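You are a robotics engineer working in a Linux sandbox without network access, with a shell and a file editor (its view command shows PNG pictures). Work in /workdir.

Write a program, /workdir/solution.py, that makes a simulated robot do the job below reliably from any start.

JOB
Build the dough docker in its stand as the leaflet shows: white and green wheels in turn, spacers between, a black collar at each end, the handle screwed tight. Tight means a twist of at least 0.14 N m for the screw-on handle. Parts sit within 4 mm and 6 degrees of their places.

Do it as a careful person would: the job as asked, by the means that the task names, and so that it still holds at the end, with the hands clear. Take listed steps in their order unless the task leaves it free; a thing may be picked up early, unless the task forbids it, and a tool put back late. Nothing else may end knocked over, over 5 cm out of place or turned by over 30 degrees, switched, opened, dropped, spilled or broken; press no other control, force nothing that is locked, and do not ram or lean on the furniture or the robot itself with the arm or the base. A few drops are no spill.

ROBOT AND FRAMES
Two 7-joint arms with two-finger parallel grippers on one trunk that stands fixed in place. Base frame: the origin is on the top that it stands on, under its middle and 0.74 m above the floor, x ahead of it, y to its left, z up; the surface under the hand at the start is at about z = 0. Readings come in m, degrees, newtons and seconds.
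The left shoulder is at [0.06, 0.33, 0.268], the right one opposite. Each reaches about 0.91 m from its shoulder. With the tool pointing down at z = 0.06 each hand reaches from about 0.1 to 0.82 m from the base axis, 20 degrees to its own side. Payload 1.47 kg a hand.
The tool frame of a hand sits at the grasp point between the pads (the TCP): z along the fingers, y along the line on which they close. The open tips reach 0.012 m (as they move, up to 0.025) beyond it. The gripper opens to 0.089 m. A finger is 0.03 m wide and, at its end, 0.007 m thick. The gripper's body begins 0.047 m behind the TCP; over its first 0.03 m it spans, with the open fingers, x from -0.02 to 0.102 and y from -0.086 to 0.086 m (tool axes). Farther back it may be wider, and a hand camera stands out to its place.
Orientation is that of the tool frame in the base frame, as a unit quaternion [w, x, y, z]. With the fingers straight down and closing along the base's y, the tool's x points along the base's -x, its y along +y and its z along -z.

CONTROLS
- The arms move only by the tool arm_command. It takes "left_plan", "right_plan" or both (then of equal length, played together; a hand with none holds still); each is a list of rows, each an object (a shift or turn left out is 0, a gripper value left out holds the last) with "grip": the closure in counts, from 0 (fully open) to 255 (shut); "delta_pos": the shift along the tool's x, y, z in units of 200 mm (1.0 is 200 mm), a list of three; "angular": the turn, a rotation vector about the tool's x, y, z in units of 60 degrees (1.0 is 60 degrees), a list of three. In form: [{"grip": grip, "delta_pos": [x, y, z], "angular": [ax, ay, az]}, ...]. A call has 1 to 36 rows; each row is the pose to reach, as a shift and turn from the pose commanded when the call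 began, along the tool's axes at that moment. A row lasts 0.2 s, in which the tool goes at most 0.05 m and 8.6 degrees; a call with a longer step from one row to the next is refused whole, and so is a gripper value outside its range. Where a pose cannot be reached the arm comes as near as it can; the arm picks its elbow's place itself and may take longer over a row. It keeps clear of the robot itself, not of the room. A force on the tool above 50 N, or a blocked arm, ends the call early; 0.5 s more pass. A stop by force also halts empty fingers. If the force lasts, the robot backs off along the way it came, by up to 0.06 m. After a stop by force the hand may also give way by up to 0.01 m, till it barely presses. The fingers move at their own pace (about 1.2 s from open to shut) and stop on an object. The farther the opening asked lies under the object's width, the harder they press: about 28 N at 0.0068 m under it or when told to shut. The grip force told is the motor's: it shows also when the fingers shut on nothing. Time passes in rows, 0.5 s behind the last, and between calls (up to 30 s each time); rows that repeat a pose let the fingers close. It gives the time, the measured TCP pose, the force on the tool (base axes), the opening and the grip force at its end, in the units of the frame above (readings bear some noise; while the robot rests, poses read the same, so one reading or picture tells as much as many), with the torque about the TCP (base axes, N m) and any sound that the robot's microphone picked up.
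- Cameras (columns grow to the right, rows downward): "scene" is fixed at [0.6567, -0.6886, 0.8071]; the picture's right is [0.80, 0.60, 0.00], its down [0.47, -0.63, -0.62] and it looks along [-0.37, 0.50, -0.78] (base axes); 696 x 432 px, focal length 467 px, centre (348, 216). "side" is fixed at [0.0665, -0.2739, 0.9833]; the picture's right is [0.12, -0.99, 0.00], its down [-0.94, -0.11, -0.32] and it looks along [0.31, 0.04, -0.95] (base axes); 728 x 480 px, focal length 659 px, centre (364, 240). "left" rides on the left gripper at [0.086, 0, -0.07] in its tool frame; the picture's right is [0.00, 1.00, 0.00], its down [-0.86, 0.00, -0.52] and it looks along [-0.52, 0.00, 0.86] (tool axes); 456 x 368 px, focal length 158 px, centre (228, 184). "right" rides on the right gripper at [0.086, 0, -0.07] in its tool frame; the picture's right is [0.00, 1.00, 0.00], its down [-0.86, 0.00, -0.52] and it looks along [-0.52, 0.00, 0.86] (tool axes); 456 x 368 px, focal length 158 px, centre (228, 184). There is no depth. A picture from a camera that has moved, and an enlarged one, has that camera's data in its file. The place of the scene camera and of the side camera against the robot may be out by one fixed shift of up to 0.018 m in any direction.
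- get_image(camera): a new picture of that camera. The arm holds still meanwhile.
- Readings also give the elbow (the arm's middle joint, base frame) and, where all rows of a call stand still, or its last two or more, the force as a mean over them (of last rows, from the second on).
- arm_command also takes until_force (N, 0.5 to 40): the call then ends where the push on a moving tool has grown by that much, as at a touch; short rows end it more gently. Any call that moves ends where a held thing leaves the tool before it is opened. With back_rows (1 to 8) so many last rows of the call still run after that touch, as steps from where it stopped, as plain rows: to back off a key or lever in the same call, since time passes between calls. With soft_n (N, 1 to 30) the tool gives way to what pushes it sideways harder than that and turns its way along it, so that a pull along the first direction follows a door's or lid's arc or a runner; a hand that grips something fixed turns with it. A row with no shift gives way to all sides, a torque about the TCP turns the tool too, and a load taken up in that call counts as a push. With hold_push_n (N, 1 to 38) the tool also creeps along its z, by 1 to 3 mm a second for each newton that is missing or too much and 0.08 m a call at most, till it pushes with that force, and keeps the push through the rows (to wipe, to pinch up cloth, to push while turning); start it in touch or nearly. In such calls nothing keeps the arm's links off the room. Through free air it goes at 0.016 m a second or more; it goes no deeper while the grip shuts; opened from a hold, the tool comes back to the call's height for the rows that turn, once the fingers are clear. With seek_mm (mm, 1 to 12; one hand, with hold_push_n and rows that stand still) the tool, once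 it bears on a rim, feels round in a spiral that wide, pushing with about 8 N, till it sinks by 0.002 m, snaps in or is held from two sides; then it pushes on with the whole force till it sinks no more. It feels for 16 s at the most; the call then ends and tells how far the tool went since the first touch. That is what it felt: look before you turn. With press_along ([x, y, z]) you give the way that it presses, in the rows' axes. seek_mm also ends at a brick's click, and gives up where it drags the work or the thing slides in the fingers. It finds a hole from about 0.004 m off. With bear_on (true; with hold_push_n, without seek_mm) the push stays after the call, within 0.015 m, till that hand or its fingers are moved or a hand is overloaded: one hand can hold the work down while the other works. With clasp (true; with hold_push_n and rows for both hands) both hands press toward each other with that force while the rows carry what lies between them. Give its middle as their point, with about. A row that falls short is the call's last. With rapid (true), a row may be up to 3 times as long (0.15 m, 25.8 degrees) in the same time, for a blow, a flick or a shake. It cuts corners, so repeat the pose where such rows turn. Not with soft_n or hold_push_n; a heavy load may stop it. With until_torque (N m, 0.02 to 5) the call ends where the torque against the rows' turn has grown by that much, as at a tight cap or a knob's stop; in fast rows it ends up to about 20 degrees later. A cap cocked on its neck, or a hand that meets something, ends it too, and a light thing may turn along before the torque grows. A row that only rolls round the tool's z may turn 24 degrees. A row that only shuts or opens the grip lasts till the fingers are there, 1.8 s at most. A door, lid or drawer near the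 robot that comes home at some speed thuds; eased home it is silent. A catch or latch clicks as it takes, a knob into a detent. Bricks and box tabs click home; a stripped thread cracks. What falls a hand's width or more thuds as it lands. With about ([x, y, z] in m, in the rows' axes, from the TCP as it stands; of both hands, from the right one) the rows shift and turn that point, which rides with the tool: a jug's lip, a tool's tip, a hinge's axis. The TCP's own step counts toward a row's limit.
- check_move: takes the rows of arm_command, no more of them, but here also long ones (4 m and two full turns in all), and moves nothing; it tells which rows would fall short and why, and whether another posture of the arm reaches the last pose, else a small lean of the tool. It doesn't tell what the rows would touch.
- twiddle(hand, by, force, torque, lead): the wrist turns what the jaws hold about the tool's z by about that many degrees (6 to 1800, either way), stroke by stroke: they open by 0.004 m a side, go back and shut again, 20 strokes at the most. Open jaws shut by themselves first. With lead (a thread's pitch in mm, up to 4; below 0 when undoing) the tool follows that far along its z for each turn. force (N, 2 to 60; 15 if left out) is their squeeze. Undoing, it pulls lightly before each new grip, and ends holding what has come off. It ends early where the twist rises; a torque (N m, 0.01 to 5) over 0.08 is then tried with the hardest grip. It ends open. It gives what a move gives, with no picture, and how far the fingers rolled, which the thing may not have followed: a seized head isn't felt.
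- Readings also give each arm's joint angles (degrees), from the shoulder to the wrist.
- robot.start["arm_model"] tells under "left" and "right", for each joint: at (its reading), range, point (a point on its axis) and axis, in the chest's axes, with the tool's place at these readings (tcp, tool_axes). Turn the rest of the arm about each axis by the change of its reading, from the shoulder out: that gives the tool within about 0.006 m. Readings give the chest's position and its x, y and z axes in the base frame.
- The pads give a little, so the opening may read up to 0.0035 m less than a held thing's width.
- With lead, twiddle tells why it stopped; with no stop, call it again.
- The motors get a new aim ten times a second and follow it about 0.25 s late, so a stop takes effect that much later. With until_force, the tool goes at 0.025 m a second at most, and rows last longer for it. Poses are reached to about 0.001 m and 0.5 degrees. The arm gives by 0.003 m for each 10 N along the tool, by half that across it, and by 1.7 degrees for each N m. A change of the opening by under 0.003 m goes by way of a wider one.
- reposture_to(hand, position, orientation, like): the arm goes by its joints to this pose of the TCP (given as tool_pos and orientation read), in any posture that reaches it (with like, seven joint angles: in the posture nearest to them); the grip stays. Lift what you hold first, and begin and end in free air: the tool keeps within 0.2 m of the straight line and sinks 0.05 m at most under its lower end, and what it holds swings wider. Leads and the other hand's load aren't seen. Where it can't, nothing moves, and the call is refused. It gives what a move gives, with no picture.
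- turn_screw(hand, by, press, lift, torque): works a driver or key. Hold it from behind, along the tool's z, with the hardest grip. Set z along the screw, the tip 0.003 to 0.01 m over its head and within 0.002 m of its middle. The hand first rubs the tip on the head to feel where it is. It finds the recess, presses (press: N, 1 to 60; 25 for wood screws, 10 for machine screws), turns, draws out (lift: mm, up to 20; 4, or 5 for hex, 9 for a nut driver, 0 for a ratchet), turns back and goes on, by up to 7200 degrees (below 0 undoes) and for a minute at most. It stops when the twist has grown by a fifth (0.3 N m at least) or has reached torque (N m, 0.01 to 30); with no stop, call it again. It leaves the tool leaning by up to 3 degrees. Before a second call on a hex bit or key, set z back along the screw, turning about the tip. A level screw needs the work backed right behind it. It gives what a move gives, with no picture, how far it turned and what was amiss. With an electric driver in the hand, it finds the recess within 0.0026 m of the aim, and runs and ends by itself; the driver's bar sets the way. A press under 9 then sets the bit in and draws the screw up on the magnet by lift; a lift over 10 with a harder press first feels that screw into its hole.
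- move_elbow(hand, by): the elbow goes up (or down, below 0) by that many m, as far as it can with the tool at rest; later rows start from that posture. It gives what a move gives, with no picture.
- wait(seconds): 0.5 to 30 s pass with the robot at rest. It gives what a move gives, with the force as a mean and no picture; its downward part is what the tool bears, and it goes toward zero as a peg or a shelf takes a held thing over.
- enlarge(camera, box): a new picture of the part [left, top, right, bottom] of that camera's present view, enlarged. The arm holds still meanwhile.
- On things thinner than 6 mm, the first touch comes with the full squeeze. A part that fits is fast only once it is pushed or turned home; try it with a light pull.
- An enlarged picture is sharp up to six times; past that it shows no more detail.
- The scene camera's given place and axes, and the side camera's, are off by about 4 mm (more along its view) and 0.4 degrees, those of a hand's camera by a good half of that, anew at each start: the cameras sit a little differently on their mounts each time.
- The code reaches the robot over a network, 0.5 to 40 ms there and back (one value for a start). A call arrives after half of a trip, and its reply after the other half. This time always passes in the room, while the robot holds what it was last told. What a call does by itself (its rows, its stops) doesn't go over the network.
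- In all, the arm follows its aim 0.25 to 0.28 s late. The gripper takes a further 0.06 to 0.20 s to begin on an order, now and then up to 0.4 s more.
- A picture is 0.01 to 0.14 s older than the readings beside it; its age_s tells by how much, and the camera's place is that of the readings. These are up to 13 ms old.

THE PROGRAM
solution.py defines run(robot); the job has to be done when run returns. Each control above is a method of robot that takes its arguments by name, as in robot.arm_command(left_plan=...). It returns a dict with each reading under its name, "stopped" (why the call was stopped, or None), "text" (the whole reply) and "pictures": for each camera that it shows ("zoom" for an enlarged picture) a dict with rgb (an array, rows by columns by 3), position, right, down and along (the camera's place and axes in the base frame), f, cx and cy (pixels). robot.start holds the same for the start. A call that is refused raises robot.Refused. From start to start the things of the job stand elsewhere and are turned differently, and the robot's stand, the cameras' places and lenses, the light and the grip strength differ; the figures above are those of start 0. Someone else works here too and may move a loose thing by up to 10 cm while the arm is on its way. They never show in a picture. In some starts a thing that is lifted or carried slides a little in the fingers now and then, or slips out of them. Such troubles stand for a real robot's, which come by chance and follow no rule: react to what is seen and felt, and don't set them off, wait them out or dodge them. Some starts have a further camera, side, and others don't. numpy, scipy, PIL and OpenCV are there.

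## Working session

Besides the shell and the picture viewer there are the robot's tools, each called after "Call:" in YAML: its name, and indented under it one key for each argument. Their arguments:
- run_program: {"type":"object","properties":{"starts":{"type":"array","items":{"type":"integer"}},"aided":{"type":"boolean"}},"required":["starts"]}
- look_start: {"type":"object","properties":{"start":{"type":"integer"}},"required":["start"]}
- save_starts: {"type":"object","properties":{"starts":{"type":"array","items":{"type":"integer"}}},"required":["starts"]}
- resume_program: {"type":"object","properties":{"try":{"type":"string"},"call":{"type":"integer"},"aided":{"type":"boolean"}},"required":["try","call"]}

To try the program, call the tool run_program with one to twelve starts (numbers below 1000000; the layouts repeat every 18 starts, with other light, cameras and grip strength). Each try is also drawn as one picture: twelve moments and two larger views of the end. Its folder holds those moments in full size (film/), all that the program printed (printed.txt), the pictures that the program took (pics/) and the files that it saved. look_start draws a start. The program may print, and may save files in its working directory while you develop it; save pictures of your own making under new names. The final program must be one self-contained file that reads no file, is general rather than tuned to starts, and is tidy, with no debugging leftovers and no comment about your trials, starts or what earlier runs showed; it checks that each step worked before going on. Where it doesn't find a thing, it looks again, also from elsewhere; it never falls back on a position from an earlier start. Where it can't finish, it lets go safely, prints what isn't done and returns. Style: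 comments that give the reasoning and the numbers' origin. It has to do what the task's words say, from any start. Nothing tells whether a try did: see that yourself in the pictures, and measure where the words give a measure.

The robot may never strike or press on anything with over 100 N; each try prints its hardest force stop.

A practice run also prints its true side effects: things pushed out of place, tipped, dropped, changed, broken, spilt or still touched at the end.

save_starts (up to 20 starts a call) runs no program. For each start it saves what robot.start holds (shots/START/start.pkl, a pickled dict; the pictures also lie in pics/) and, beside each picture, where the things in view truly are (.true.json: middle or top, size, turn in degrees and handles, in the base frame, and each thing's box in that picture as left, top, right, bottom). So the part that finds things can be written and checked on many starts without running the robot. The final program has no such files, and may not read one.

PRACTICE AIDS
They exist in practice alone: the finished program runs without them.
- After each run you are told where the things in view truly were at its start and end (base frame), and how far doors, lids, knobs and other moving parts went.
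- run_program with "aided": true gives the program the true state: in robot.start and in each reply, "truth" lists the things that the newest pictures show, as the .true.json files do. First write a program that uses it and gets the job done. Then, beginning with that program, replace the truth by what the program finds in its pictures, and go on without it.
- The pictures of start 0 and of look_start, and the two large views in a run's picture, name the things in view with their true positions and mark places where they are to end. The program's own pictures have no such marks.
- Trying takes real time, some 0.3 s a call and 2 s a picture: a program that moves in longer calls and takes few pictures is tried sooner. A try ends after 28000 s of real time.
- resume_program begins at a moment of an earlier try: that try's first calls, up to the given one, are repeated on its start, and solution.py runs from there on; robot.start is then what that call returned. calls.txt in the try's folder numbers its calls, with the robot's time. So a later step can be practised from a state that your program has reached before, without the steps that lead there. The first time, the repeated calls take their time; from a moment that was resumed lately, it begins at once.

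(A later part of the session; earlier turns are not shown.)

```bash
cd /workdir; cat src/e_bench.py; sed -n 1,260p src/f_job.py
```

```text
# ---------------------------------------------------------------- what stands where, and how to get at it

SEAT_Z, TIP_Z = 0.080, 0.239             # the axle's shoulder for the first collar; its end
HOVER_Z = 0.32                           # TCP height for travel: a held handle clears the axle by 0.025 m
OVER_HANDLE_Z = 0.36                     # the fingers then clear a handle that stands on the axle


class Part:
    """A loose part: the middle of its top face and, if known, the bearing of a pin or a flat."""

    def __init__(self, kind, top, score=1.0, spin=None):
        self.kind, self.top, self.score, self.spin = kind, top, score, spin
        self.slope = None                                        # the bearing in which it tilts, if it does
        if kind == "handle":
            self.width, self.height, self.pitch = 2 * HANDLE_HALF, HANDLE_LENGTH, 90.0
        else:
            outer, _, self.height, pins = RINGS[kind]
            self.width, self.pitch = 2 * outer, 360.0 / pins if pins else None
        self.opening = self.width + 0.018
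        self.headroom = 0.05 if kind == "handle" else 0.035      # this far over the grip, the tips clear its top

    def yaws(self):
        """Tool yaws that put each pad on a flat of the handle or on two pins of a wheel, both at one height."""
        step = self.pitch or 15.0
        yaws = np.arange(0, 360, step)
        if self.pitch and self.spin is not None:
            yaws += self.spin + (0 if self.kind == "handle" else 90 + step / 2)
        return yaws if self.slope is None else yaws[np.abs(wrap(yaws - self.slope, 180)) <= 0.6 * step]

    def grasp(self, axes):
        """The TCP for a grip. The tips end 2.5 mm under a ring on its peg, or 2 mm over what it lies on."""
        if self.kind == "handle":
            return self.top - (0, 0, 0.02)
        bottom = self.top[2] - self.height
        lowest = bottom - 0.0025 if abs(bottom - PEG_Z) < 0.003 else bottom + 0.002
        lowest += 0.012 * abs(axes[2, 0])                       # a leaning finger's corner hangs lower
        past = (self.top[2] - self.height / 2 - lowest) / -axes[2, 2]
        return self.top - (0, 0, self.height / 2) - axes[:, 2] * (finger_length(self.width) - past)


def hand_balls(opening):
    """The hand as balls (x, y, z, radius) in tool axes, after the data sheet and the scene pictures."""
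    balls = [(*CAMERA, 0.021), (0.06, 0, -0.105, 0.012), (-0.058, 0, -0.10, 0.032),
             (0, 0, -0.07, 0.024), (0, 0, -0.11, 0.045), (0, 0, -0.16, 0.048), (0, 0, -0.21, 0.05)]
    for side in (-1, 1):
        y = side * opening / 2
        balls += [(x, y + side * 0.004, finger_length(opening) - 0.004, 0.005) for x in (-0.011, 0, 0.011)]
        balls += [(0, y + side * 0.008, -0.005, 0.015), (0, y + side * 0.02, -0.04, 0.02),
                  (0, side * 0.045, -0.075, 0.026)]
    return np.array(balls)


class Bench:
    """The stand, the leaflet and the loose parts as last seen, and the clearance of poses among them."""

    def __init__(self, arms):
        self.arms = arms
        self.stand = self.back = self.leaflet = None            # back: from the stand toward the leaflet
        self.stack_z = SEAT_Z
        self.parts = []

    def posts(self, arm, spare):
        """Upright obstacles as rows of (x, y, radius, top, the gap wanted)."""
        posts = [(0, 0, 0.05, 0.06, 0.008)] + [(x, 0, 0.027, 0.11, 0.008) for x in (-0.06, 0, 0.05)]   # trunk
        posts += [(*other.shoulder, 0.06, 0.33, 0.015) if other is arm else (*other.shoulder, 0.08, 0.9, 0.03)
                  for other in self.arms]
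        if self.stand is not None:
            posts += [(*self.stand, radius, top, 0.02) for radius, top in
                      ((0.005, TIP_Z), (0.028, self.stack_z), (0.035, 0.045))]
        posts += [(*part.top[:2], 0.016 if part.kind == "handle" else part.width / 2, part.top[2],
                   0.02 if part.kind == "handle" else 0.008) for part in self.parts if part is not spare]
        return np.array(posts)

    def clearance(self, arm, tcps, axes, opening, spare=None):
        """For each pose the least gap, as a share of the gap wanted and at most 1; -1 if out of reach."""
        tcps, axes = np.array(tcps), np.array(axes)
        _, joints, reached = arm.postures(tcps, axes)
        hand = hand_balls(opening)
        wrist, elbow = joints[:, 4:5], joints[:, 3:4]
        forearm = wrist + np.array([0, 0.25, 0.5, 1])[:, None] * (elbow - wrist)
        middles = np.concatenate([tcps[:, None] + hand[:, :3] @ axes.transpose(0, 2, 1), forearm], 1)
        radii = np.r_[hand[:, 3], 0.052, 0.055, 0.055, 0.075]
        x, y, radius, top, wanted = self.posts(arm, spare).T
        aside = np.maximum(np.hypot(middles[..., :1] - x, middles[..., 1:2] - y) - radius, 0)
        gaps = [((np.hypot(aside, np.maximum(middles[..., 2:] - top, 0)) - radii[:, None]) / wanted).min(2)]
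        mast = np.linalg.norm(np.cross(middles - (0, 0, 0.1), unit([-0.26, 0, 1])), axis=-1)   # it leans back
        gaps.append((mast - 0.018 - radii) / 0.03)
        if self.leaflet is not None:                             # it leans 30 degrees, up to a wall 0.15 m behind
            ahead = self.leaflet - (middles[..., :2] - self.stand) @ self.back
            gaps.append((np.minimum(0.866 * ahead + 0.5 * middles[..., 2], ahead + 0.15) - radii) / 0.025)
        return np.where(reached, np.clip(np.min(gaps, (0, 2)), -1, 1), -1)

    def rank(self, arm, poses, opening, spare=None):
        """Poses (TCP, axes) that the arm can come down to from above, as (merit, TCP, axes), the best first."""
        tcps, axes = np.array([p for p, _ in poses]), np.array([a for _, a in poses])
        above = np.array([at(p, max(p[2], HOVER_Z)) for p in tcps])
        clear = np.minimum(self.clearance(arm, tcps, axes, opening, spare),
                           self.clearance(arm, above, axes, opening, spare))
        angles, joints, _ = arm.postures(above, axes)
        lean = np.degrees(np.arccos(np.clip(-axes[:, 2, 2], -1, 1)))
        elbow_out = np.linalg.norm(joints[:, 3, :2] - arm.shoulder, axis=1) * (angles[:, 1] < 0)
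        merit = (clear - lean / np.where(axes[:, 2, 0] < 0, 70, 100) - (angles[:, 6] / 150) ** 2 * 0.2
                 - np.maximum(elbow_out - 0.19, 0) * 5)          # a wall may stand 0.25 m behind the shoulder
        return [(merit[i], tcps[i], axes[i]) for i in np.argsort(-merit) if clear[i] > 0.1]

    def grips(self, arm, part):
        """The hand may lean to get clear, but only so far toward the camera that it still sees the part's face."""
        leans = [0] if part.kind == "handle" else range(-40, 11 if part.pitch else 31, 10)
        frames = [tool_axes(yaw, lean) for yaw in part.yaws() for lean in leans]
        return self.rank(arm, [(part.grasp(axes), axes) for axes in frames], part.opening, part)


# ---------------------------------------------------------------- the job

ORDER = ["collar", "white"] + ["spacer", "green", "spacer", "white"] * 3 + ["collar"]       # from the leaflet
PITCH = 0.00125                          # of an 8 mm thread
HANDLE_SEAT_Z = 0.2265                   # the handle's foot when it is screwed home
SEATED = 0.33                            # N m: over twice the 0.14 asked, and past the 0.23 of the thread's last degrees
FAIR_FIT = 0.44                          # a part seen in full agrees with its outline by 0.45 to 0.7


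def measure(pic, part, reach, depth=0.0, tilt=0.0, yaw=0.0):
    """Fit a part's outline near its supposed place: (top, spin, axis, agreement). It may tilt toward the yaw."""
    options = {"frame": Rotation.from_euler("z", yaw, degrees=True).as_matrix(), "tilt": tilt}
    if part.kind == "handle":
        facing = bearing(pic["position"] - part.top) - yaw
        known = part.spin is not None
        top, spin, axis, score = fit(pic, part.top, ferrule_outline(), handle_outline(),
                                     facing + (wrap(part.spin - yaw - facing, 90) if known else 0),
                                     reach, depth, 4 if known else 44, **options)
        return top, spin + yaw, axis, score
    outline = ring_outline(part.kind, part.top - pic["position"])
    top, spin, axis, score = fit(pic, part.top, outline, reach=reach, depth=depth, **options)
    if part.pitch:
        top, spin, axis, score = fit(pic, top, outline, pin_outline(part.kind), 0.0, 0.001, min(depth, 0.003),
                                     part.pitch / 2, **options)
    return top, spin + yaw, axis, score


def best_fit(fits):
    return max(fits, key=lambda found: found[3])


def height_on_axle(pic, tip, top):
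    """Where the line of sight through a fitted point passes the axle."""
    view = top - pic["position"]
    return top[2] + (tip - top)[:2] @ view[:2] / (view[:2] @ view[:2]) * view[2]


def ring_offset(arm, kind, top):
    """How far a ring round the axle is seen from where it should be; a poor fit counts as far."""
    pic = arm.look(top, 0.05)
    seen, _, _, score = fit(pic, top, ring_outline(kind, top - pic["position"], threaded=True), reach=0.004)
    return np.linalg.norm(seen - top) if score > 0.27 else np.inf


def holds(arm, part):
    """The pads give by up to 3.5 mm, and two pins a side make a wheel 1.5 mm narrower."""
    return -0.005 < arm.read("opening") - part.width < 0.003


class Job:
    def __init__(self, robot):
        self.robot = robot
        readings = dict(robot.start)
        self.arms = [Arm(robot, name, readings) for name in ("left", "right")]
        self.bench = Bench(self.arms)
        self.boards = []
        self.working = self.held = None                          # the arm at work and the part in its hand
        self.aim = self.origin = None                            # (arm, TCP, axes): under way; of the last pick
        self.failed = []                                         # aims that came to nothing
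        self.to_do = ORDER + ["handle"]

    # ------------------------------------------------------------ getting about and looking

    def park(self, arm, work):
        """Fold an arm up, and turn it so that neither hand nor elbow points at the work or the pole."""
        def room(azimuth):
            hand, elbow = arm.shoulder + 0.16 * heading(azimuth), arm.shoulder - 0.13 * heading(azimuth)
            gaps = [np.linalg.norm(end - place[:2]) for end in (hand, elbow) for place in work]
            return min(*gaps, np.linalg.norm(hand - (-0.14, 0)) + 0.15) - abs(azimuth) / 4000

        arm.rise(HOVER_Z)
        if not arm.parked:
            arm.fly(arm.fold(arm.azimuth(arm.pos)))
            arm.parked = True
        for azimuth in sorted(range(-165, 166, 15), key=room, reverse=True):
            if abs(azimuth - arm.azimuth(arm.pos)) < 5 or arm.reposture(*arm.fold(azimuth)):
                break

    def use(self, arm, work):
        """Clear the other arm out of the way of these places, and get this one ready."""
        if arm is not self.working or arm is not self.arms[0]:
            self.park(*(other for other in self.arms if other is not arm), work)
        self.working = arm
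        if arm.parked:
            arm.fly(arm.fold(arm.azimuth(np.mean([place[:2] for place in work], 0))))
            arm.parked = False
        arm.rise(HOVER_Z)
        if arm.tip is None and self.bench.stand is not None:
            self.hover(arm, self.bench.stand, 0.42)
            arm.cast = colour_cast(arm.look(at(self.bench.stand, 0), 0.42))
            self.calibrate(arm)

    def hover(self, arm, xy, z, yaws=range(0, 360, 30)):
        """Go over a point, or as near to that as the arm comes freely."""
        places = [xy] + [xy + far * heading(a) for far in (0.07, 0.14) for a in range(0, 360, 45)]
        ranked = self.bench.rank(arm, [(at(p, z), tool_axes(yaw)) for p in places for yaw in yaws], 0.089)
        ranked.sort(key=lambda option: 3 * np.linalg.norm(option[1][:2] - xy) - option[0])
        arm.rise(HOVER_Z)
        arm.fly(*(option[1:] for option in ranked))

    def take_stock(self, arm, middle, half):
        """Look at a square of the bench and put what is there in place of what was thought to be."""
        bench = self.bench
        pic = arm.look(at(middle, 0.03), 1.3 * half + 0.02)

        def behind(part, xy, radius, top):
            sights = np.linspace(part.top, pic["position"], 120)
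            return ((np.linalg.norm(sights[:, :2] - xy[:2], axis=1) < radius) & (sights[:, 2] < top)).any()

        def hidden(part):
            return behind(part, bench.stand, 0.035, bench.stack_z + 0.02)

        def covered(part):
            corners = plan_grid(part.top, 0.035, part.top[2], 0.035)
            return np.abs(part.top[:2] - middle[:2]).max() < half - 0.015 and sample(pic, corners)[1].all()

        def plausible(part):
            offset = part.top[:2] - bench.stand
            return (part.score > 0.5 and not hidden(part) and np.linalg.norm(part.top[:2]) > 0.07
                    and (bench.leaflet is None or offset @ bench.back < bench.leaflet))

        fresh = [Part("handle", top, score) for top, score in spot_handles(pic, middle, half, PEG_Z)]
        for kind, (_, _, thick, _) in RINGS.items():
            fresh += [Part(kind, top, score) for top, score in spot_rings(pic, kind, middle, half, PEG_Z + thick)]
        fresh = list(filter(plausible, fresh))
        # Spacers and handle are both reddish wood: where one patch passes for both, the better match stands.
        for handle in [part for part in fresh if part.kind == "handle"]:
            rivals = [part for part in fresh if part.kind == "spacer" and behind(part, handle.top, 0.02, handle.top[2])]
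            losers = [handle] if any(rival.score > handle.score for rival in rivals) else rivals
            fresh = [part for part in fresh if part not in losers]
        kept = [part for part in bench.parts if hidden(part) or not covered(part)]
        bench.parts = fresh + [old for old in kept if not any(
            new.kind == old.kind and np.linalg.norm(new.top - old.top) < 0.025 for new in fresh)]
        return pic

    def search_boards(self):
        """The first pictures should show both boards; if not, fold the arms out of the view and look round."""
        pictures = list(self.robot.start["pictures"].values())
        for azimuth in (0, 60, -60, None):
            self.boards = find_boards(pictures)
            if len(self.boards) == 2:
                return
            if azimuth is None:
                raise Trouble("the two boards of parts were not found")
            for arm in self.arms:
                arm.rise(HOVER_Z)
                arm.fly(arm.fold(azimuth), arm.fold(arm.azimuth(arm.pos)))
                arm.parked = True
            pictures += [self.robot.get_image(camera=name)["pictures"][name] for name in ("scene", "left", "right")]

    def survey(self):
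        """Find the boards, then the stand between them, the leaflet behind it and the parts."""
        bench = self.bench
        self.search_boards()
        middle = np.mean(self.boards, 0)
        self.arms.sort(key=lambda arm: arm.radius(middle))
        arm = self.arms[0]
        back = heading(bearing(self.boards[0] - self.boards[1]) + 90)
        back *= np.sign(back @ (middle - arm.shoulder))
        self.use(arm, self.boards)
        for aside in (0, -40, 40):
            self.hover(arm, middle + 0.05 * back, 0.42, [bearing(-back) + aside])
            pic = arm.look(at(middle, 0), 0.42)
            arm.cast = pic["cast"] = colour_cast(pic)
            stand = spot_stand(pic, middle, 0.15)
            if stand is not None:
                bench.stand = stand[0]
                bench.back = max(map(heading, stand[1] + 90 * np.arange(4)), key=lambda way: way @ back)
                bench.leaflet = spot_leaflet(pic, bench.stand, bench.back)
                if bench.leaflet is not None:
                    break
        if bench.stand is None:
            raise Trouble("the stand was not found")
        self.calibrate(arm)
        for board in self.boards:
            self.hover(arm, board, HOVER_Z)
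            self.take_stock(arm, board, 0.17)

    def calibrate(self, arm):
        """See the axle's tip from several sides: that gives its place and the camera's true one on the hand."""
        bench, views = self.bench, []
        guess = at(bench.stand, TIP_Z)

        def misses(x):
            return np.concatenate([np.cross(at(x, TIP_Z) - camera - axes @ x[2:], way) for camera, axes, way in views])

        for roll in (100, 260, 180, 60, 300):
            axes = tool_axes(arm.azimuth(guess) + roll)
            tcps = [guess - axes @ (x, 0, 0.038) for x in (-0.02, 0.035)]
            tcps = [tcp for _, tcp, _ in bench.rank(arm, [(tcp, axes) for tcp in tcps], 0.089)]
            if not tcps or not arm.reposture(at(tcps[0], HOVER_Z), axes):
                continue
            for tcp in tcps:
                arm.line(tcp, axes)
                pic = arm.look(guess - (0, 0, 0.008), 0.035)
                point, _, _, score = fit(pic, guess, tip_outline(), reach=0.012)
                if score > 0.2:
                    views.append((pic["position"], arm.axes, unit(point - pic["position"])))
            arm.rise(HOVER_Z)
            if len(views) >= 4:
                x = least_squares(lambda x: np.r_[misses(x), 0.02 * x[2:]] / 0.0003, np.r_[guess[:2], 0, 0, 0],
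                                  loss="cauchy", x_scale=0.001).x
                if (np.linalg.norm(misses(x).reshape(-1, 3), axis=1) < 0.0005).sum() >= 4:
                    arm.tip, arm.camera_shift = at(x, TIP_Z), x[2:]
                    bench.stand = x[:2]
                    return
        raise Trouble("the axle's tip could not be measured")

    # ------------------------------------------------------------ picking a part up

    def failures(self, part):
        return sum(np.linalg.norm(part.top[:2] - tcp[:2]) < 0.025 for _, tcp, _ in self.failed)

    def candidates(self, kind):
        """Clearly seen parts first, and of those the nearest to the axle, while the stack is still low."""
        return sorted((part for part in self.bench.parts if part.kind == kind),
                      key=lambda part: np.linalg.norm(part.top[:2] - self.bench.stand)
                      + max(0.8 - part.score, 0) + 0.2 * self.failures(part))

    def choose(self, kind):
        """A part and a grip for it. If none is known, look over the boards again and then all round the stand."""
        bench = self.bench
        around = [bench.stand + 0.22 * heading(bearing(bench.back) + a) for a in (180, 120, 240, 60, 300)]
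        for place in [None] + self.boards + around:
            if place is not None:
                self.use(self.arms[0], self.boards)
                self.hover(self.working, place, HOVER_Z)
                self.take_stock(self.working, place, 0.2)
            for part in self.candidates(kind):
                if self.plan(part, self.arms):
                    return part
        raise Trouble(f"no {kind} was found within reach")

    def cost(self, arm, tcp, axes):
        """Changing arms, turning the hand and repeating a failure all count against a pose."""
        repeats = sum(arm is other and np.linalg.norm((tcp - place)[:2]) < 0.025 and angle_between(axes, way) < 20
                      for other, place, way in self.failed)
        return 0.8 * (arm is not self.arms[0]) + angle_between(arm.axes, axes) / 1000 + 0.5 * repeats

    def plan(self, part, arms):
        """Aim at the best grip, if there is one, of an arm that also reaches the axle."""
        options = []
        for arm in arms:
            axle = at(self.bench.stand, HOVER_Z)
            if arm is self.arms[0] or arm.postures([axle], [tool_axes(arm.azimuth(axle) + 180)])[2][0]:
                options += [(merit - self.cost(arm, tcp, axes), arm, tcp, axes)
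                            for merit, tcp, axes in self.bench.grips(arm, part)]
        self.aim = max(options, key=lambda option: option[0])[1:] if options else None
        return self.aim is not None

    def descend(self, arm, part):
        """Plan the grip and go down till the fingers are just over the part."""
        if not self.plan(part, [arm]):
            raise Trouble(f"there is no room for the hand at the {part.kind}")
        _, tcp, axes = self.aim
        if angle_between(arm.axes, axes) > 20:
            arm.rise(HOVER_Z)
            arm.fly((at(tcp, HOVER_Z), axes))
```

```bash
cd /workdir; sed -n 260,510p src/f_job.py; cat src/z_dev.py src/y_drop.py tmp/sub.py
```

```text
            arm.fly((at(tcp, HOVER_Z), axes))
        if not arm.can_reach(tcp, axes):
            raise Trouble(f"the {part.kind} is out of reach")
        if not (arm.line(at(tcp, 0.135), axes) and arm.line(tcp + part.headroom * UP, axes, until_force=8)):
            raise Trouble(f"the hand did not get down to the {part.kind}")

    def look_closely(self, arm, part, sight_line):
        """A part may rest on its peg, a board or the table: only one of these fits its size in the picture."""
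        pic = arm.look(part.top - (0, 0, 0.4 * part.height), 0.03 + 0.5 * max(part.width, part.height))
        rests = [Part(part.kind, part.top + sight_line * (z - PEG_Z) / sight_line[2], spin=part.spin)
                 for z in (PEG_Z, BOARD_Z, 0)]
        found = best_fit(measure(pic, rest, 0.005) for rest in rests)
        if found[3] < FAIR_FIT and part.kind != "handle":        # a fallen ring may lean on a peg or an edge
            found = best_fit([found] + [measure(pic, rests[1], 0.008, 0.012, 32, yaw) for yaw in range(0, 180, 30)])
        part.top, part.spin, axis, score = found
        if score < 0.35:
            raise Trouble(f"the {part.kind} is not seen clearly from close by")
        if np.linalg.norm(axis[:2]) > 0.1:
            part.slope = bearing(axis)
            self.descend(arm, part)

    def pick(self, kind):
        """Find a part again from right above it and from close by, grip it and lift it."""
        bench = self.bench
        part = self.choose(kind)
        arm, tcp, axes = self.aim
        self.use(arm, self.boards if arm is self.arms[0] else [part.top, bench.stand])
        arm.fly((at(tcp, HOVER_Z), axes))
        arm.open_to(part.opening)
        pic = self.take_stock(arm, part.top, 0.13)
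        near = [p for p in bench.parts if p.kind == kind and np.linalg.norm(p.top - part.top) < 0.025]
        if not near:
            raise Trouble(f"the {kind} is no longer where it was")
        part = max(near, key=lambda p: p.score)
        part.top, part.spin, _, _ = measure(pic, part, 0.01)
        self.descend(arm, part)
        self.look_closely(arm, part, part.top - pic["position"])
        yaw = min(part.yaws(), key=lambda y: abs(wrap(y - arm.yaw))) if part.pitch else arm.yaw
        axes = tool_axes(yaw, round(arm.lean, -1))
        tcp = part.grasp(axes)
        arm.settle(tcp + part.headroom * UP, axes, 0.0012)
        if not arm.line(tcp, axes, until_force=8):
            raise Trouble(f"a finger met something beside the {kind}")
        arm.settle(tcp, axes, 0.0015)
        arm.command([{"grip": 255}])
        self.check_hold(arm, part)
        bench.parts.remove(part)
        part.top = arm.axes.T @ (part.top - arm.pos)             # from here on in tool axes
        self.held, self.origin, self.aim = part, (arm, tcp, axes), None
        arm.line(arm.pos + 0.025 * UP, pace=0.0125)              # slowly, till it is off its peg
        arm.rise(HOVER_Z)
        self.check_hold(arm, part)

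    def check_hold(self, arm, part):
        if not holds(arm, part):
            raise Trouble(f"the {part.kind} is not in the hand")

    # ------------------------------------------------------------ putting it on the axle

    def look_in_hand(self, arm, part):
        """See how a held part sits; it may have slid or tipped between the pads. Gives its spin and its axis."""
        self.check_hold(arm, part)
        seen = Part(part.kind, arm.pos + arm.axes @ part.top, spin=arm.yaw)
        pic = arm.look(seen.top - (0, 0, 0.15 * part.height), 0.02 + 0.5 * max(part.width, part.height))
        found = measure(pic, seen, 0.008, 0.012, 8, arm.yaw)
        if found[3] < FAIR_FIT:
            found = best_fit([found, measure(pic, seen, 0.016, 0.018, 32, arm.yaw)])
        top, spin, axis, score = found
        if score < 0.25:
            raise Trouble(f"the {part.kind} was not seen in the hand")
        part.top = arm.axes.T @ (top - arm.pos)
        return spin, axis

    def carry_to_axle(self, arm, part):
        """Bring a held part over the tip. Gives its foot in tool axes, and axes that hold it straight."""
        bench, lean = self.bench, arm.lean
        in_line = bearing(bench.back) + 90                       # the leaflet has a pin of each wheel this way
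        yaws = [arm.azimuth(arm.tip) + 180] if part.kind == "handle" else Part(part.kind, None, spin=in_line).yaws()
        over = arm.tip + (0, 0, part.height + 0.01)
        for _ in range(3):
            frames = [tool_axes(yaw, lean) for yaw in yaws]
            ranked = bench.rank(arm, [(over - axes @ part.top, axes) for axes in frames], part.width)
            ranked.sort(key=lambda option: self.cost(arm, *option[1:]) - option[0])
            arm.fly(*((at(tcp, HOVER_Z), axes) for _, tcp, axes in ranked))
            self.aim = (arm, arm.pos, arm.axes)
            spin, axis = self.look_in_hand(arm, part)
            tilt = np.degrees(np.arcsin(axis[:2] @ heading(arm.yaw)))
            lean = arm.lean + (tilt if abs(tilt) > 2.5 else 0)   # less than that is the fit's own scatter
            if abs(tilt) < 7:
                turn = wrap(in_line - spin, part.pitch) if part.kind in ("white", "green") else 0
                return part.top - part.height * arm.axes.T @ axis, tool_axes(arm.yaw + turn, lean)
        raise Trouble(f"the {part.kind} sits askew in the hand")

    def enter(self, arm, part, depth):
        """Lower a held part slowly on to the axle's tip.

        There is no feeling for the hole: the axle is loose in its stand and follows what rubs on it.
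        """
        foot, axes = self.carry_to_axle(arm, part)
        start = arm.tip + 0.004 * UP - axes @ foot
        arm.line(start + 0.002 * UP, axes)
        arm.settle(start, axes, about=foot)
        arm.line(start - (0.004 + depth) * UP, axes, pace=0.0025, until_force=4)
        self.check_hold(arm, part)
        if (arm.pos + arm.axes @ foot)[2] > TIP_Z - 0.003:       # the handle sinks by 5 mm, then meets the thread
            raise Trouble(f"the {part.kind} landed on the axle's rim")
        return start, axes

    def thread(self, arm, part):
        """Lead a ring down the axle as far as the palm or the stack allows, and let it slide home."""
        bench = self.bench
        start, axes = self.enter(arm, part, 0.006)
        hang = max(finger_length(part.width) * -axes[2, 2] + 0.015 * abs(axes[2, 0]), start[2] - TIP_Z - 0.004)
        palm = TIP_Z - (0.042 + (arm.tip - start)[:2] @ axes[:2, 2]) / -axes[2, 2]     # the palm is 0.047 back
        arm.line(at(start, max(bench.stack_z + hang + 0.002, palm)), axes, until_force=8)
        arm.settle(at(start, arm.pos[2]), axes, 0.0007)          # an axle held askew would flick the ring round
        top = arm.pos + arm.axes @ part.top
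        if holds(arm, part) and (top[2] > TIP_Z - 0.002 or ring_offset(arm, part.kind, top) > 0.004):
            raise Trouble(f"the {part.kind} is not round the axle")
        arm.open_to(part.opening)

    def start_thread(self, arm, part):
        """A quarter turn as the handle was picked up starts the thread; after that it stays on by itself."""
        self.enter(arm, part, 0.011)
        arm.swing(arm.tip, -90, until_torque=0.1)
        self.check_hold(arm, part)
        arm.open_to(0.044)

    def find_on_axle(self, kind):
        """The part as it sits on the stack or on the thread, or None. Looks from here, then from three sides."""
        arm, part = self.working, Part(kind, None)
        if kind == "handle":
            expected = at(arm.tip, HANDLE_SEAT_Z + part.height + 0.003)
            arm.rise(OVER_HANDLE_Z)
        else:
            expected = at(arm.tip, self.bench.stack_z + part.height)
        for roll in (None, 120, 240, 180):
            if roll is not None:
                z, yaw = max(arm.pos[2], HOVER_Z), arm.azimuth(arm.tip) + roll
                aside = max(0.45 * (z - CAMERA[2] - expected[2]) - CAMERA[0], 0)
                self.hover(arm, arm.tip[:2] - aside * heading(yaw), z, [yaw])
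            view = arm.pos + arm.axes @ CAMERA - expected
            if not 0.35 * view[2] < np.linalg.norm(view[:2]) < 2 * view[2]:     # too steep a view shows no heights
                continue
            if kind == "handle":
                pic = arm.look(expected - (0, 0, 0.5 * part.height), 0.06)
                top, part.spin, _, score = measure(pic, Part(kind, expected), 0.008)
                part.top = at(arm.tip, height_on_axle(pic, arm.tip, top))
                if score > 0.35 and np.linalg.norm(np.cross(part.top - top, unit(view))) < 0.003:
                    return part
            elif ring_offset(arm, kind, expected) < 0.002:       # one place lower, it would fit 2 to 8 mm off
                return Part(kind, expected)
        return None

    def tighten(self, arm, handle):
        """Run the handle down in half turns till it stiffens, then ease it on to its seat."""
        z = handle.top[2] - 0.02
        yaw = min(handle.yaws(), key=lambda yaw: abs(wrap(yaw - arm.azimuth(arm.tip) - 270)))
        arm.open_to(0.044)
        arm.fly((at(arm.tip, OVER_HANDLE_Z), tool_axes(yaw)))
        if not arm.line(at(arm.tip, z), tool_axes(yaw), until_force=8):
            raise Trouble("a finger met the handle")
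        for _ in range(24):
            arm.settle(at(arm.tip, z), tool_axes(arm.yaw), 0.0012)
            arm.command([{"grip": 255}])
            self.check_hold(arm, handle)
            z -= PITCH / 2
            if not arm.roll(-180, 24, until_torque=0.08):
                for _ in range(16):                              # such a stop turns the hand back by up to 15 degrees
                    arm.command([{"angular": [0, 0, 2 / 60]}] * 2)
                    if arm.read("torque")[2] > SEATED:
                        arm.open_to(0.06)
                        return
            arm.open_to(0.044)
            arm.roll(90 + 90 * round(wrap(arm.azimuth(arm.tip) + 180 - arm.yaw) / 90), 24)
        raise Trouble("the handle does not get tight")

    # ------------------------------------------------------------ the whole

    def back_off(self):
        """Keep what is still held, let go of anything else, and go up."""
        arm = self.working
        if self.aim is not None:
            self.failed.append(self.aim)
        self.aim = None
        if self.held is not None and not holds(arm, self.held):
            self.held = None
        if self.held is None and arm.read("finger_force") > 5:
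            arm.open_to(max(arm.read("opening") + 0.018, 0.04))
        arm.rise(HOVER_Z)

    def fit_part(self, kind):
        """Pick up a part and fit it; after a mishap, look again and have another go."""
        lifted = let_go = False
        for _ in range(10):
            try:
                if not lifted:
                    self.pick(kind)
                    lifted = True
                if self.held is not None:
                    (self.start_thread if kind == "handle" else self.thread)(self.working, self.held)
                    self.held, self.aim, let_go = None, None, True
                part = self.find_on_axle(kind)                   # one that slipped out may have landed there too
                if part is None:
                    lifted = let_go                              # let go on the axle, it can't be elsewhere
                    raise Trouble(f"the {kind} is not seen on the axle")
                if kind == "handle":
                    self.tighten(self.working, part)
                    part = self.find_on_axle(kind)
                    if part is None or abs(part.top[2] - part.height - HANDLE_SEAT_Z) > 0.003:
                        raise Trouble("the handle is not down on its seat")
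                else:
                    self.bench.stack_z += part.height
                    self.working.rise(HOVER_Z)
                return
            except (Trouble, self.robot.Refused) as trouble:
                print(f"Trying again: {trouble}.")
                self.back_off()
        raise Trouble(f"the {kind} could not be fitted")

    def build(self):
        self.survey()
        while self.to_do:
            self.fit_part(self.to_do[0])
            self.to_do.pop(0)

    def withdraw(self):
        """Set down what is still held, where it came from if the arm gets there, and lift the hand clear."""
        arm = self.working
        if self.held is not None:
            _, tcp, axes = self.origin
            with suppress(Trouble):
                arm.fly((at(tcp, HOVER_Z), axes))
                arm.settle(at(tcp, 0.15), axes)
            arm.line(at(arm.pos, tcp[2] - PEG_Z), until_force=4)
            arm.open_to(self.held.opening)
        if arm is not None:
            arm.rise(0.4)


def run(robot):
    job = Job(robot)
    try:
        job.build()
    except (Trouble, robot.Refused) as trouble:
        print(f"Not done: {trouble}. Still to be fitted: {', '.join(job.to_do)}.")
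    job.withdraw()


# ---- development only
import time, pickle, copy
np.set_printoptions(precision=4, suppress=True, linewidth=200)
_calls = [0]; _pics = [0]
import builtins
_log = open('log.txt', 'w')
def print(*a):
    builtins.print(*a, file=_log, flush=True)
    if str(a[0]).startswith(('Trying', 'Not done', 'Done', 'ring height')): builtins.print(_calls[0], *a)
_fit = fit
def fit(pic, point, *a, **k):
    t0 = time.time(); r = _fit(pic, point, *a, **k)
    print('   fit', r[0], 'd', ((r[0] - point) * 1000).round(1), 'spin %.1f' % r[1], 'tilt %.1f' % np.degrees(np.arccos(min(1, r[2][2]))), 'score %.2f' % r[3], '%.1fs' % (time.time() - t0))
    return r
_h = height_on_axle
def height_on_axle(pic, tip, top):
    z = _h(pic, tip, top); print('   ring top', z, 'expected', top[2]); return z
class _Robot:
    def __init__(s, r): s.r = r; s.start = r.start; s.Refused = r.Refused
    def __getattr__(s, n):
        def call(**k):
            try: r = getattr(s.r, n)(**k)
            except s.Refused as e: print('REFUSED', n, e); raise
            _calls[0] += 1
            h = k.get('hand') or k.get('camera') or ('left' if 'left_plan' in k else 'right')
            ex = [l for l in r['text'].split('\n') if not l.startswith(('t:', 'left_', 'right_', 'chest', 'left joints allow', 'right joints allow'))]
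            if n in ('enlarge', 'get_image'): _pics[0] += 1; print(_calls[0], n, h, 'pic#%d' % _pics[0])
            elif n == 'check_move': print(_calls[0], n, r['text'][:200])
            else: print(_calls[0], n[:9], h[0], r['t'], r[h + '_tool_pos'], 'F', r[h + '_contact_force'], 'T', r[h + '_torque'][2], 'w', r[h + '_opening'], r[h + '_joint angles'] if n[0] == 'r' else '', ex or '')
            return r
        return call
def _dump(job):
    d = {k: v for k, v in vars(job).items() if k not in ('robot', 'arms', 'bench', 'working', 'held', 'aim', 'origin', 'failed')}
    return dict(job=d, working=job.working.name, arms=[{k: v for k, v in vars(a).items() if k not in ('robot', 'readings', 'reply')} for a in job.arms],
                bench={k: v for k, v in vars(job.bench).items() if k not in ('arms', 'parts')}, parts=[vars(p) for p in job.bench.parts])
def _load(robot, st):
    def new(cls, d, **k):
        o = cls.__new__(cls); o.__dict__.update(d, **k); return o
    rd = dict(robot.start)
    arms = [new(Arm, a, robot=robot, readings=rd, reply={}) for a in st['arms']]
    bench = new(Bench, st['bench'], arms=arms, parts=[new(Part, p) for p in st['parts']])
    return new(Job, st['job'], robot=robot, arms=arms, bench=bench, held=None, aim=None, origin=None, failed=[], working=[a for a in arms if a.name == st['working']][0])
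def _wrap(cls, name):
    f = getattr(cls, name)
    def g(self, *a, **k):
        print('>>', name, *[getattr(x, 'kind', getattr(x, 'name', x)) for x in a if not isinstance(x, list) and (not isinstance(x, np.ndarray) or x.size < 4)])
        if name in ('pick', 'tighten'):
            pickle.dump(_dump(self), open('state_%d.pkl' % _calls[0], 'wb'))
        try: r = f(self, *a, **k)
        except Trouble as e: print('!! TROUBLE', name, e); raise
        if name == 'find_on_axle': print('   on axle', None if r is None else r.top)
        if name == 'calibrate': print('   tip', a[0].tip, 'shift', a[0].camera_shift * 1000)
        if name == 'take_stock': print('   stock', ' '.join('%s%.2f' % (p.kind[0], p.score) for p in self.bench.parts))
        if name == 'survey': print('   stand', self.bench.stand, self.bench.back, self.bench.leaflet)
        if name == 'plan' and r: g_ = self.aim; print('   plan', g_[0].name, g_[1], 'roll %.0f' % ((bearing(g_[2][:, 1]) - 90 - g_[0].azimuth(g_[1])) % 360), 'lean %.0f' % np.degrees(np.arcsin(-g_[2][2, 0])))
        return r
    setattr(cls, name, g)
for _n in ('survey', 'calibrate', 'take_stock', 'pick', 'plan', 'look_closely', 'look_in_hand', 'carry_to_axle', 'thread', 'enter', 'start_thread', 'find_on_axle', 'withdraw', 'search_boards', 'park', 'tighten', 'back_off'):
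    if hasattr(Job, _n): _wrap(Job, _n)
_run = run
def run(robot):
    _run(_Robot(robot))

_pick = Job.pick; _n = [0]
_plan = {2: 0.08, 4: 0.15, 6: 0.06, 8: 0.1, 10: 0.2}
def _dropping(self, kind):
    _pick(self, kind); _n[0] += 1
    if _n[0] in _plan:
        arm = self.working
        arm.line(at(arm.pos, _plan[_n[0]]) + (0.004, 0.003, 0))
        print('Trying DROP', kind, _plan[_n[0]])
        arm.open_to(self.held.width + 0.008); arm.command([{"grip": 255}])
        arm.rise(HOVER_Z); self.check_hold(arm, self.held)
Job.pick = _dropping
def sub(f,a,b):
    f='/workdir/src/'+f+'.py'; s=open(f).read(); assert s.count(a)==1,(f,a,s.count(a)); open(f,'w').write(s.replace(a,b))
def between(f,a,b,new):
    f='/workdir/src/'+f+'.py'; s=open(f).read(); assert s.count(a)==1,(f,a,s.count(a)); i=s.index(a); j=s.index(b,i+1) if b else len(s); open(f,'w').write(s[:i]+new+s[j:])
```

```bash
cd /workdir; ls runs | tail -8; grep -n "Trying\|TROUBLE" runs/026_start5/log.txt | head -20; echo; for d in runs/023_* runs/024_* runs/025_* runs/026_*; do echo $d $(grep -c "Stopped\|stopped\|ended" $d/log.txt); done; grep -h -o "\[['\"].*" runs/024_*/log.txt | sed 's/[0-9.]\+/N/g' | sort | uniq -c | sort -rn | head
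```

```text
024_start170
025_start1
025_start2
025_start6
026_start1
026_start2
026_start3
026_start5
105:Trying DROP white 0.08
109:Trying again: the white is not in the hand.
190:Trying DROP spacer 0.15
194:Trying again: the spacer is not in the hand.
272:Trying DROP green 0.06
276:Trying again: the green is not in the hand.
354:Trying DROP spacer 0.1
358:Trying again: the spacer is not in the hand.
452:Trying DROP white 0.2
456:Trying again: the white is not in the hand.
652:!! TROUBLE look_closely the spacer is not seen clearly from close by
653:!! TROUBLE pick the spacer is not seen clearly from close by
654:Trying again: the spacer is not seen clearly from close by.
872:!! TROUBLE pick a finger met something beside the spacer
873:Trying again: a finger met something beside the spacer.
901:!! TROUBLE look_closely the spacer is not seen clearly from close by
902:!! TROUBLE pick the spacer is not seen clearly from close by
903:Trying again: the spacer is not seen clearly from close by.
941:!! TROUBLE pick the spacer is not in the hand
942:Trying again: the spacer is not in the hand.

runs/023_start144 5
runs/023_start148 2
runs/023_start152 3
runs/023_start157 2
runs/024_start162 2
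runs/024_start163 2
runs/024_start164 2
runs/024_start165 2
runs/024_start166 2
runs/024_start167 2
runs/024_start168 2
runs/024_start169 2
runs/024_start170 2
runs/025_start1 0
runs/025_start2 0
runs/025_start6 7
runs/026_start1 3
runs/026_start2 5
runs/026_start3 2
runs/026_start5 2
      7 ['stopped in row N (right hand): the torque grew by the amount asked; the commanded pose is now the measured one']
      7 ["stopped in row N (right hand): the force on the tool changed by as much as was asked; the commanded pose now lies on the row's line, as far along as the tool got"]
      3 ['heard: thud']
      2 ['stopped in row N (left hand): the torque grew by the amount asked; the commanded pose is now the measured one']
      2 ["stopped in row N (left hand): the force on the tool changed by as much as was asked; the commanded pose now lies on the row's line, as far along as the tool got"]
```

```bash
cd /workdir; sed -n 941,1100p runs/026_start5/log.txt | cut -c1-210 | grep -v "^   fit.*score 0.[012]" | sed -n 30,100p; grep -n -B3 "stopped" runs/023_start144/log.txt | cut -c1-200 | head -40
```

```text
   fit [ 0.3372 -0.2255  0.239 ] d [-2.6 -0.3  0. ] spin 0.0 tilt 0.0 score 0.60 0.1s
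458 arm_comma l 615.9 [0.3074, -0.2359, 0.3193] F [0.3, 0.1, -0.4] T -0.02 w 0.0887  
   tip [ 0.3398 -0.2251  0.239 ] shift [1.9194 0.5497 1.1107]
459 reposture l 618.7 [0.2079, -0.1835, 0.3199] F [0.3, 0.2, 0.0] T 0.01 w 0.0887 [68.5, 11.1, 6.3, 88.3, -1.4, 80.6, -15.0] 
460 arm_comma l 620.3 [0.2078, -0.1837, 0.3199] F [0.3, 0.2, -0.4] T 0.02 w 0.0391  
>> take_stock left [ 0.2079 -0.1832  0.0252] 0.13
461 enlarge left pic#92
   stock c0.51 s0.66 h0.90 c0.97 w1.00
   fit [ 0.2053 -0.1886  0.029 ] d [ 2.4 -0.4  0. ] spin 0.0 tilt 0.0 score 0.35 0.0s
>> plan spacer
   plan left [ 0.2053 -0.1886  0.0419] roll 164 lean 0
462 check_move every row is in reach
463 arm_comma l 622.3 [0.2051, -0.1874, 0.1354] F [0.3, -0.5, 0.5] T -0.01 w 0.0391  
464 arm_comma l 625.1 [0.2049, -0.1888, 0.0771] F [0.8, 0.5, 1.0] T 0.02 w 0.0391  
>> look_closely left spacer [-0.0018  0.0817 -0.3602]
465 enlarge left pic#93
!! TROUBLE look_closely the spacer is not seen clearly from close by
!! TROUBLE pick the spacer is not seen clearly from close by
Trying again: the spacer is not seen clearly from close by.
>> back_off
466 arm_comma l 633.0 [0.2051, -0.1882, 0.3209] F [0.7, 0.2, 0.2] T 0.03 w 0.0391  
>> pick spacer
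>> plan spacer
   plan right [ 0.2099 -0.1812  0.0218] roll 165 lean 10
>> park left
467 reposture l 635.5 [0.1032, 0.1769, 0.5602] F [0.8, -0.6, -0.4] T -0.01 w 0.0391 [73.4, -37.6, 0.1, 89.0, 0.4, 128.3, -90.5] 
468 reposture l 638.0 [0.2146, 0.3719, 0.5595] F [-0.1, 0.1, 0.1] T 0.0 w 0.0391 [-17.2, -37.2, 0.8, 88.8, 0.4, 128.5, -91.5] 
469 reposture r 639.9 [0.2127, -0.281, 0.5598] F [-0.4, -0.1, -0.4] T -0.04 w 0.0403 [15.3, -37.3, 0.8, 88.8, 0.7, 128.5, 88.6] 
470 reposture r 642.1 [0.2096, -0.1813, 0.3199] F [0.2, 0.8, 0.6] T 0.03 w 0.0403 [40.9, -44.4, 0.9, 137.0, 2.5, 97.3, 11.4] 
471 arm_comma r 642.9 [0.2097, -0.1814, 0.3201] F [-0.1, -0.1, -0.2] T -0.01 w 0.0403  
>> take_stock right [ 0.2063 -0.1833  0.0027] 0.13
472 enlarge right pic#94
   stock s0.89 c0.51 h0.90 c0.97 w1.00
!! TROUBLE pick the spacer is no longer where it was
Trying again: the spacer is no longer where it was.
>> back_off
>> pick spacer
>> plan spacer
   plan right [ 0.2153 -0.1825  0.0446] roll 167 lean 30
473 reposture r 644.5 [0.2151, -0.1826, 0.3207] F [1.6, 0.3, -0.3] T -0.01 w 0.0403 [40.4, -26.1, -1.6, 126.0, 4.0, 109.7, 9.4] 
474 arm_comma r 645.3 [0.215, -0.1826, 0.3205] F [0.1, 0.2, 0.1] T 0.01 w 0.0403  
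>> take_stock right [ 0.2053 -0.1883  0.029 ] 0.13
475 enlarge right pic#95
   stock s0.95 c0.51 h0.90 c0.97 w1.00
   fit [ 0.2045 -0.1878  0.029 ] d [-1.8  0.5  0. ] spin 0.0 tilt 0.0 score 0.38 0.1s
>> plan spacer
   plan right [ 0.2146 -0.182   0.0446] roll 166 lean 30
476 check_move every row is in reach
477 arm_comma r 647.3 [0.215, -0.1821, 0.1356] F [0.1, -0.1, 0.4] T 0.03 w 0.0403  
478 arm_comma r 650.1 [0.2139, -0.1816, 0.0803] F [0.4, -0.2, 1.3] T 0.0 w 0.0403  
>> look_closely right spacer [-0.1033 -0.0577 -0.3073]
479 enlarge right pic#96
   fit [ 0.2143 -0.1823  0.028 ] d [12.5  7.   7. ] spin 0.0 tilt 42.4 score 0.33 1.0s
   fit [ 0.2061 -0.1893  0.0181] d [ 4.3 -0.  -2.9] spin 0.0 tilt 49.2 score 0.35 0.9s
   fit [ 0.2092 -0.1863  0.0221] d [7.3 3.  1.1] spin 0.0 tilt 26.4 score 0.41 0.9s
   fit [ 0.2116 -0.1851  0.0235] d [9.8 4.2 2.5] spin 0.0 tilt 20.0 score 0.33 0.8s
>> plan spacer
   plan right [ 0.2112 -0.1827  0.0412] roll 196 lean 10
480 arm_comma r 657.2 [0.2142, -0.1835, 0.3184] F [-0.5, 0.6, -0.2] T 0.02 w 0.0403  
481 reposture r 658.3 [0.2115, -0.1831, 0.32] F [-0.4, -0.4, 0.1] T -0.02 w 0.0403 [46.8, -44.4, 0.0, 137.0, -2.2, 97.2, -13.2] 
482 check_move every row is in reach
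483 arm_comma r 660.0 [0.2117, -0.1814, 0.1343] F [-0.2, 0.0, -0.7] T -0.02 w 0.0403  
484 arm_comma r 662.9 [0.2101, -0.1821, 0.078] F [-0.3, 0.8, 0.1] T -0.01 w 0.0403  
485 arm_comma r 663.6 [0.2116, -0.1832, 0.0756] F [1.6, -0.7, 0.0] T 0.0 w 0.0403  
486 arm_comma r 665.5 [0.209, -0.1822, 0.0414] F [0.0, -0.3, -0.6] T 0.01 w 0.0403  
487 arm_comma r 666.3 [0.2123, -0.1832, 0.0415] F [-1.0, 0.0, 4.0] T -0.03 w 0.0406  
488 arm_comma r 667.8 [0.2127, -0.1829, 0.0425] F [-2.4, 1.9, 4.7] T -0.03 w 0.0089  
!! TROUBLE pick the spacer is not in the hand
Trying again: the spacer is not in the hand.
>> back_off
489 arm_comma r 669.6 [0.2129, -0.1829, 0.0425] F [0.2, 0.2, 0.2] T 0.0 w 0.0398  
750-   fit [ 0.3384 -0.2278  0.3395] d [-1.4 -1.1 -0.5] spin -180.4 tilt 2.0 score 0.64 0.8s
751-393 arm_comma r 471.4 [0.3422, -0.2251, 0.301] F [0.6, 0.6, -0.6] T 0.02 w 0.0237  
752-394 arm_comma r 472.2 [0.3414, -0.225, 0.298] F [-0.5, 0.5, 0.1] T -0.03 w 0.0237  
753:395 arm_comma r 473.6 [0.3411, -0.225, 0.2934] F [0.7, -0.1, 0.0] T 0.01 w 0.0237  ["stopped in row 4 (right hand): the force on the tool changed by as much as was asked; the commanded pose now li
--
765-   fit [ 0.3394 -0.2263  0.34  ] d [-0.3  0.   0. ] spin -180.4 tilt 2.0 score 0.63 0.6s
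766-400 arm_comma r 493.6 [0.3432, -0.2249, 0.2995] F [0.3, -0.3, -0.1] T -0.01 w 0.0237  
767-401 arm_comma r 494.4 [0.3411, -0.2253, 0.2981] F [0.0, 1.1, 0.0] T -0.01 w 0.0237  
768:402 arm_comma r 495.9 [0.3415, -0.226, 0.2935] F [-0.1, -0.7, 0.9] T -0.01 w 0.0237  ["stopped in row 5 (right hand): the force on the tool changed by as much as was asked; the commanded pose now 
--
781-407 arm_comma r 516.0 [0.3409, -0.2269, 0.3003] F [0.0, 0.7, -0.1] T 0.0 w 0.0237  
782-408 arm_comma r 516.7 [0.3411, -0.2243, 0.2977] F [0.1, 0.1, -1.0] T -0.03 w 0.0237  
783-409 arm_comma r 517.4 [0.3424, -0.2254, 0.2975] F [0.4, 0.1, 0.2] T -0.02 w 0.0237  
784:410 arm_comma r 518.9 [0.3428, -0.2238, 0.2933] F [0.1, 0.0, 0.7] T 0.01 w 0.0237  ["stopped in row 4 (right hand): the force on the tool changed by as much as was asked; the commanded pose now li
--
796-   fit [ 0.3417 -0.2259  0.3401] d [1.5 0.7 0.5] spin -179.8 tilt 0.8 score 0.64 0.6s
797-415 arm_comma r 538.9 [0.3392, -0.2256, 0.2999] F [0.1, -0.1, 0.0] T 0.0 w 0.0237  
798-416 arm_comma r 539.6 [0.3404, -0.2254, 0.2975] F [0.4, 0.0, -0.7] T 0.0 w 0.0237  
799:417 arm_comma r 541.3 [0.3415, -0.2265, 0.2887] F [-0.9, -0.5, 0.6] T -0.03 w 0.0237  ["stopped in row 6 (right hand): the force on the tool changed by as much as was asked; the commanded pose now
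--
861-474 arm_comma r 638.1 [0.3407, -0.2257, 0.2801] F [0.6, 0.3, -0.5] T -0.02 w 0.0442  
862-475 arm_comma r 638.9 [0.3395, -0.226, 0.281] F [-0.1, 0.3, 0.2] T 0.01 w 0.0442  
863-476 arm_comma r 640.2 [0.3397, -0.2268, 0.2809] F [0.8, -0.5, 0.0] T 0.01 w 0.024  
864:477 arm_comma r 641.7 [0.3394, -0.2262, 0.2809] F [-0.2, -0.6, -0.7] T -0.08 w 0.024  ['stopped in row 6 (right hand): the torque grew by the amount asked; the commanded pose is now the measured o
```

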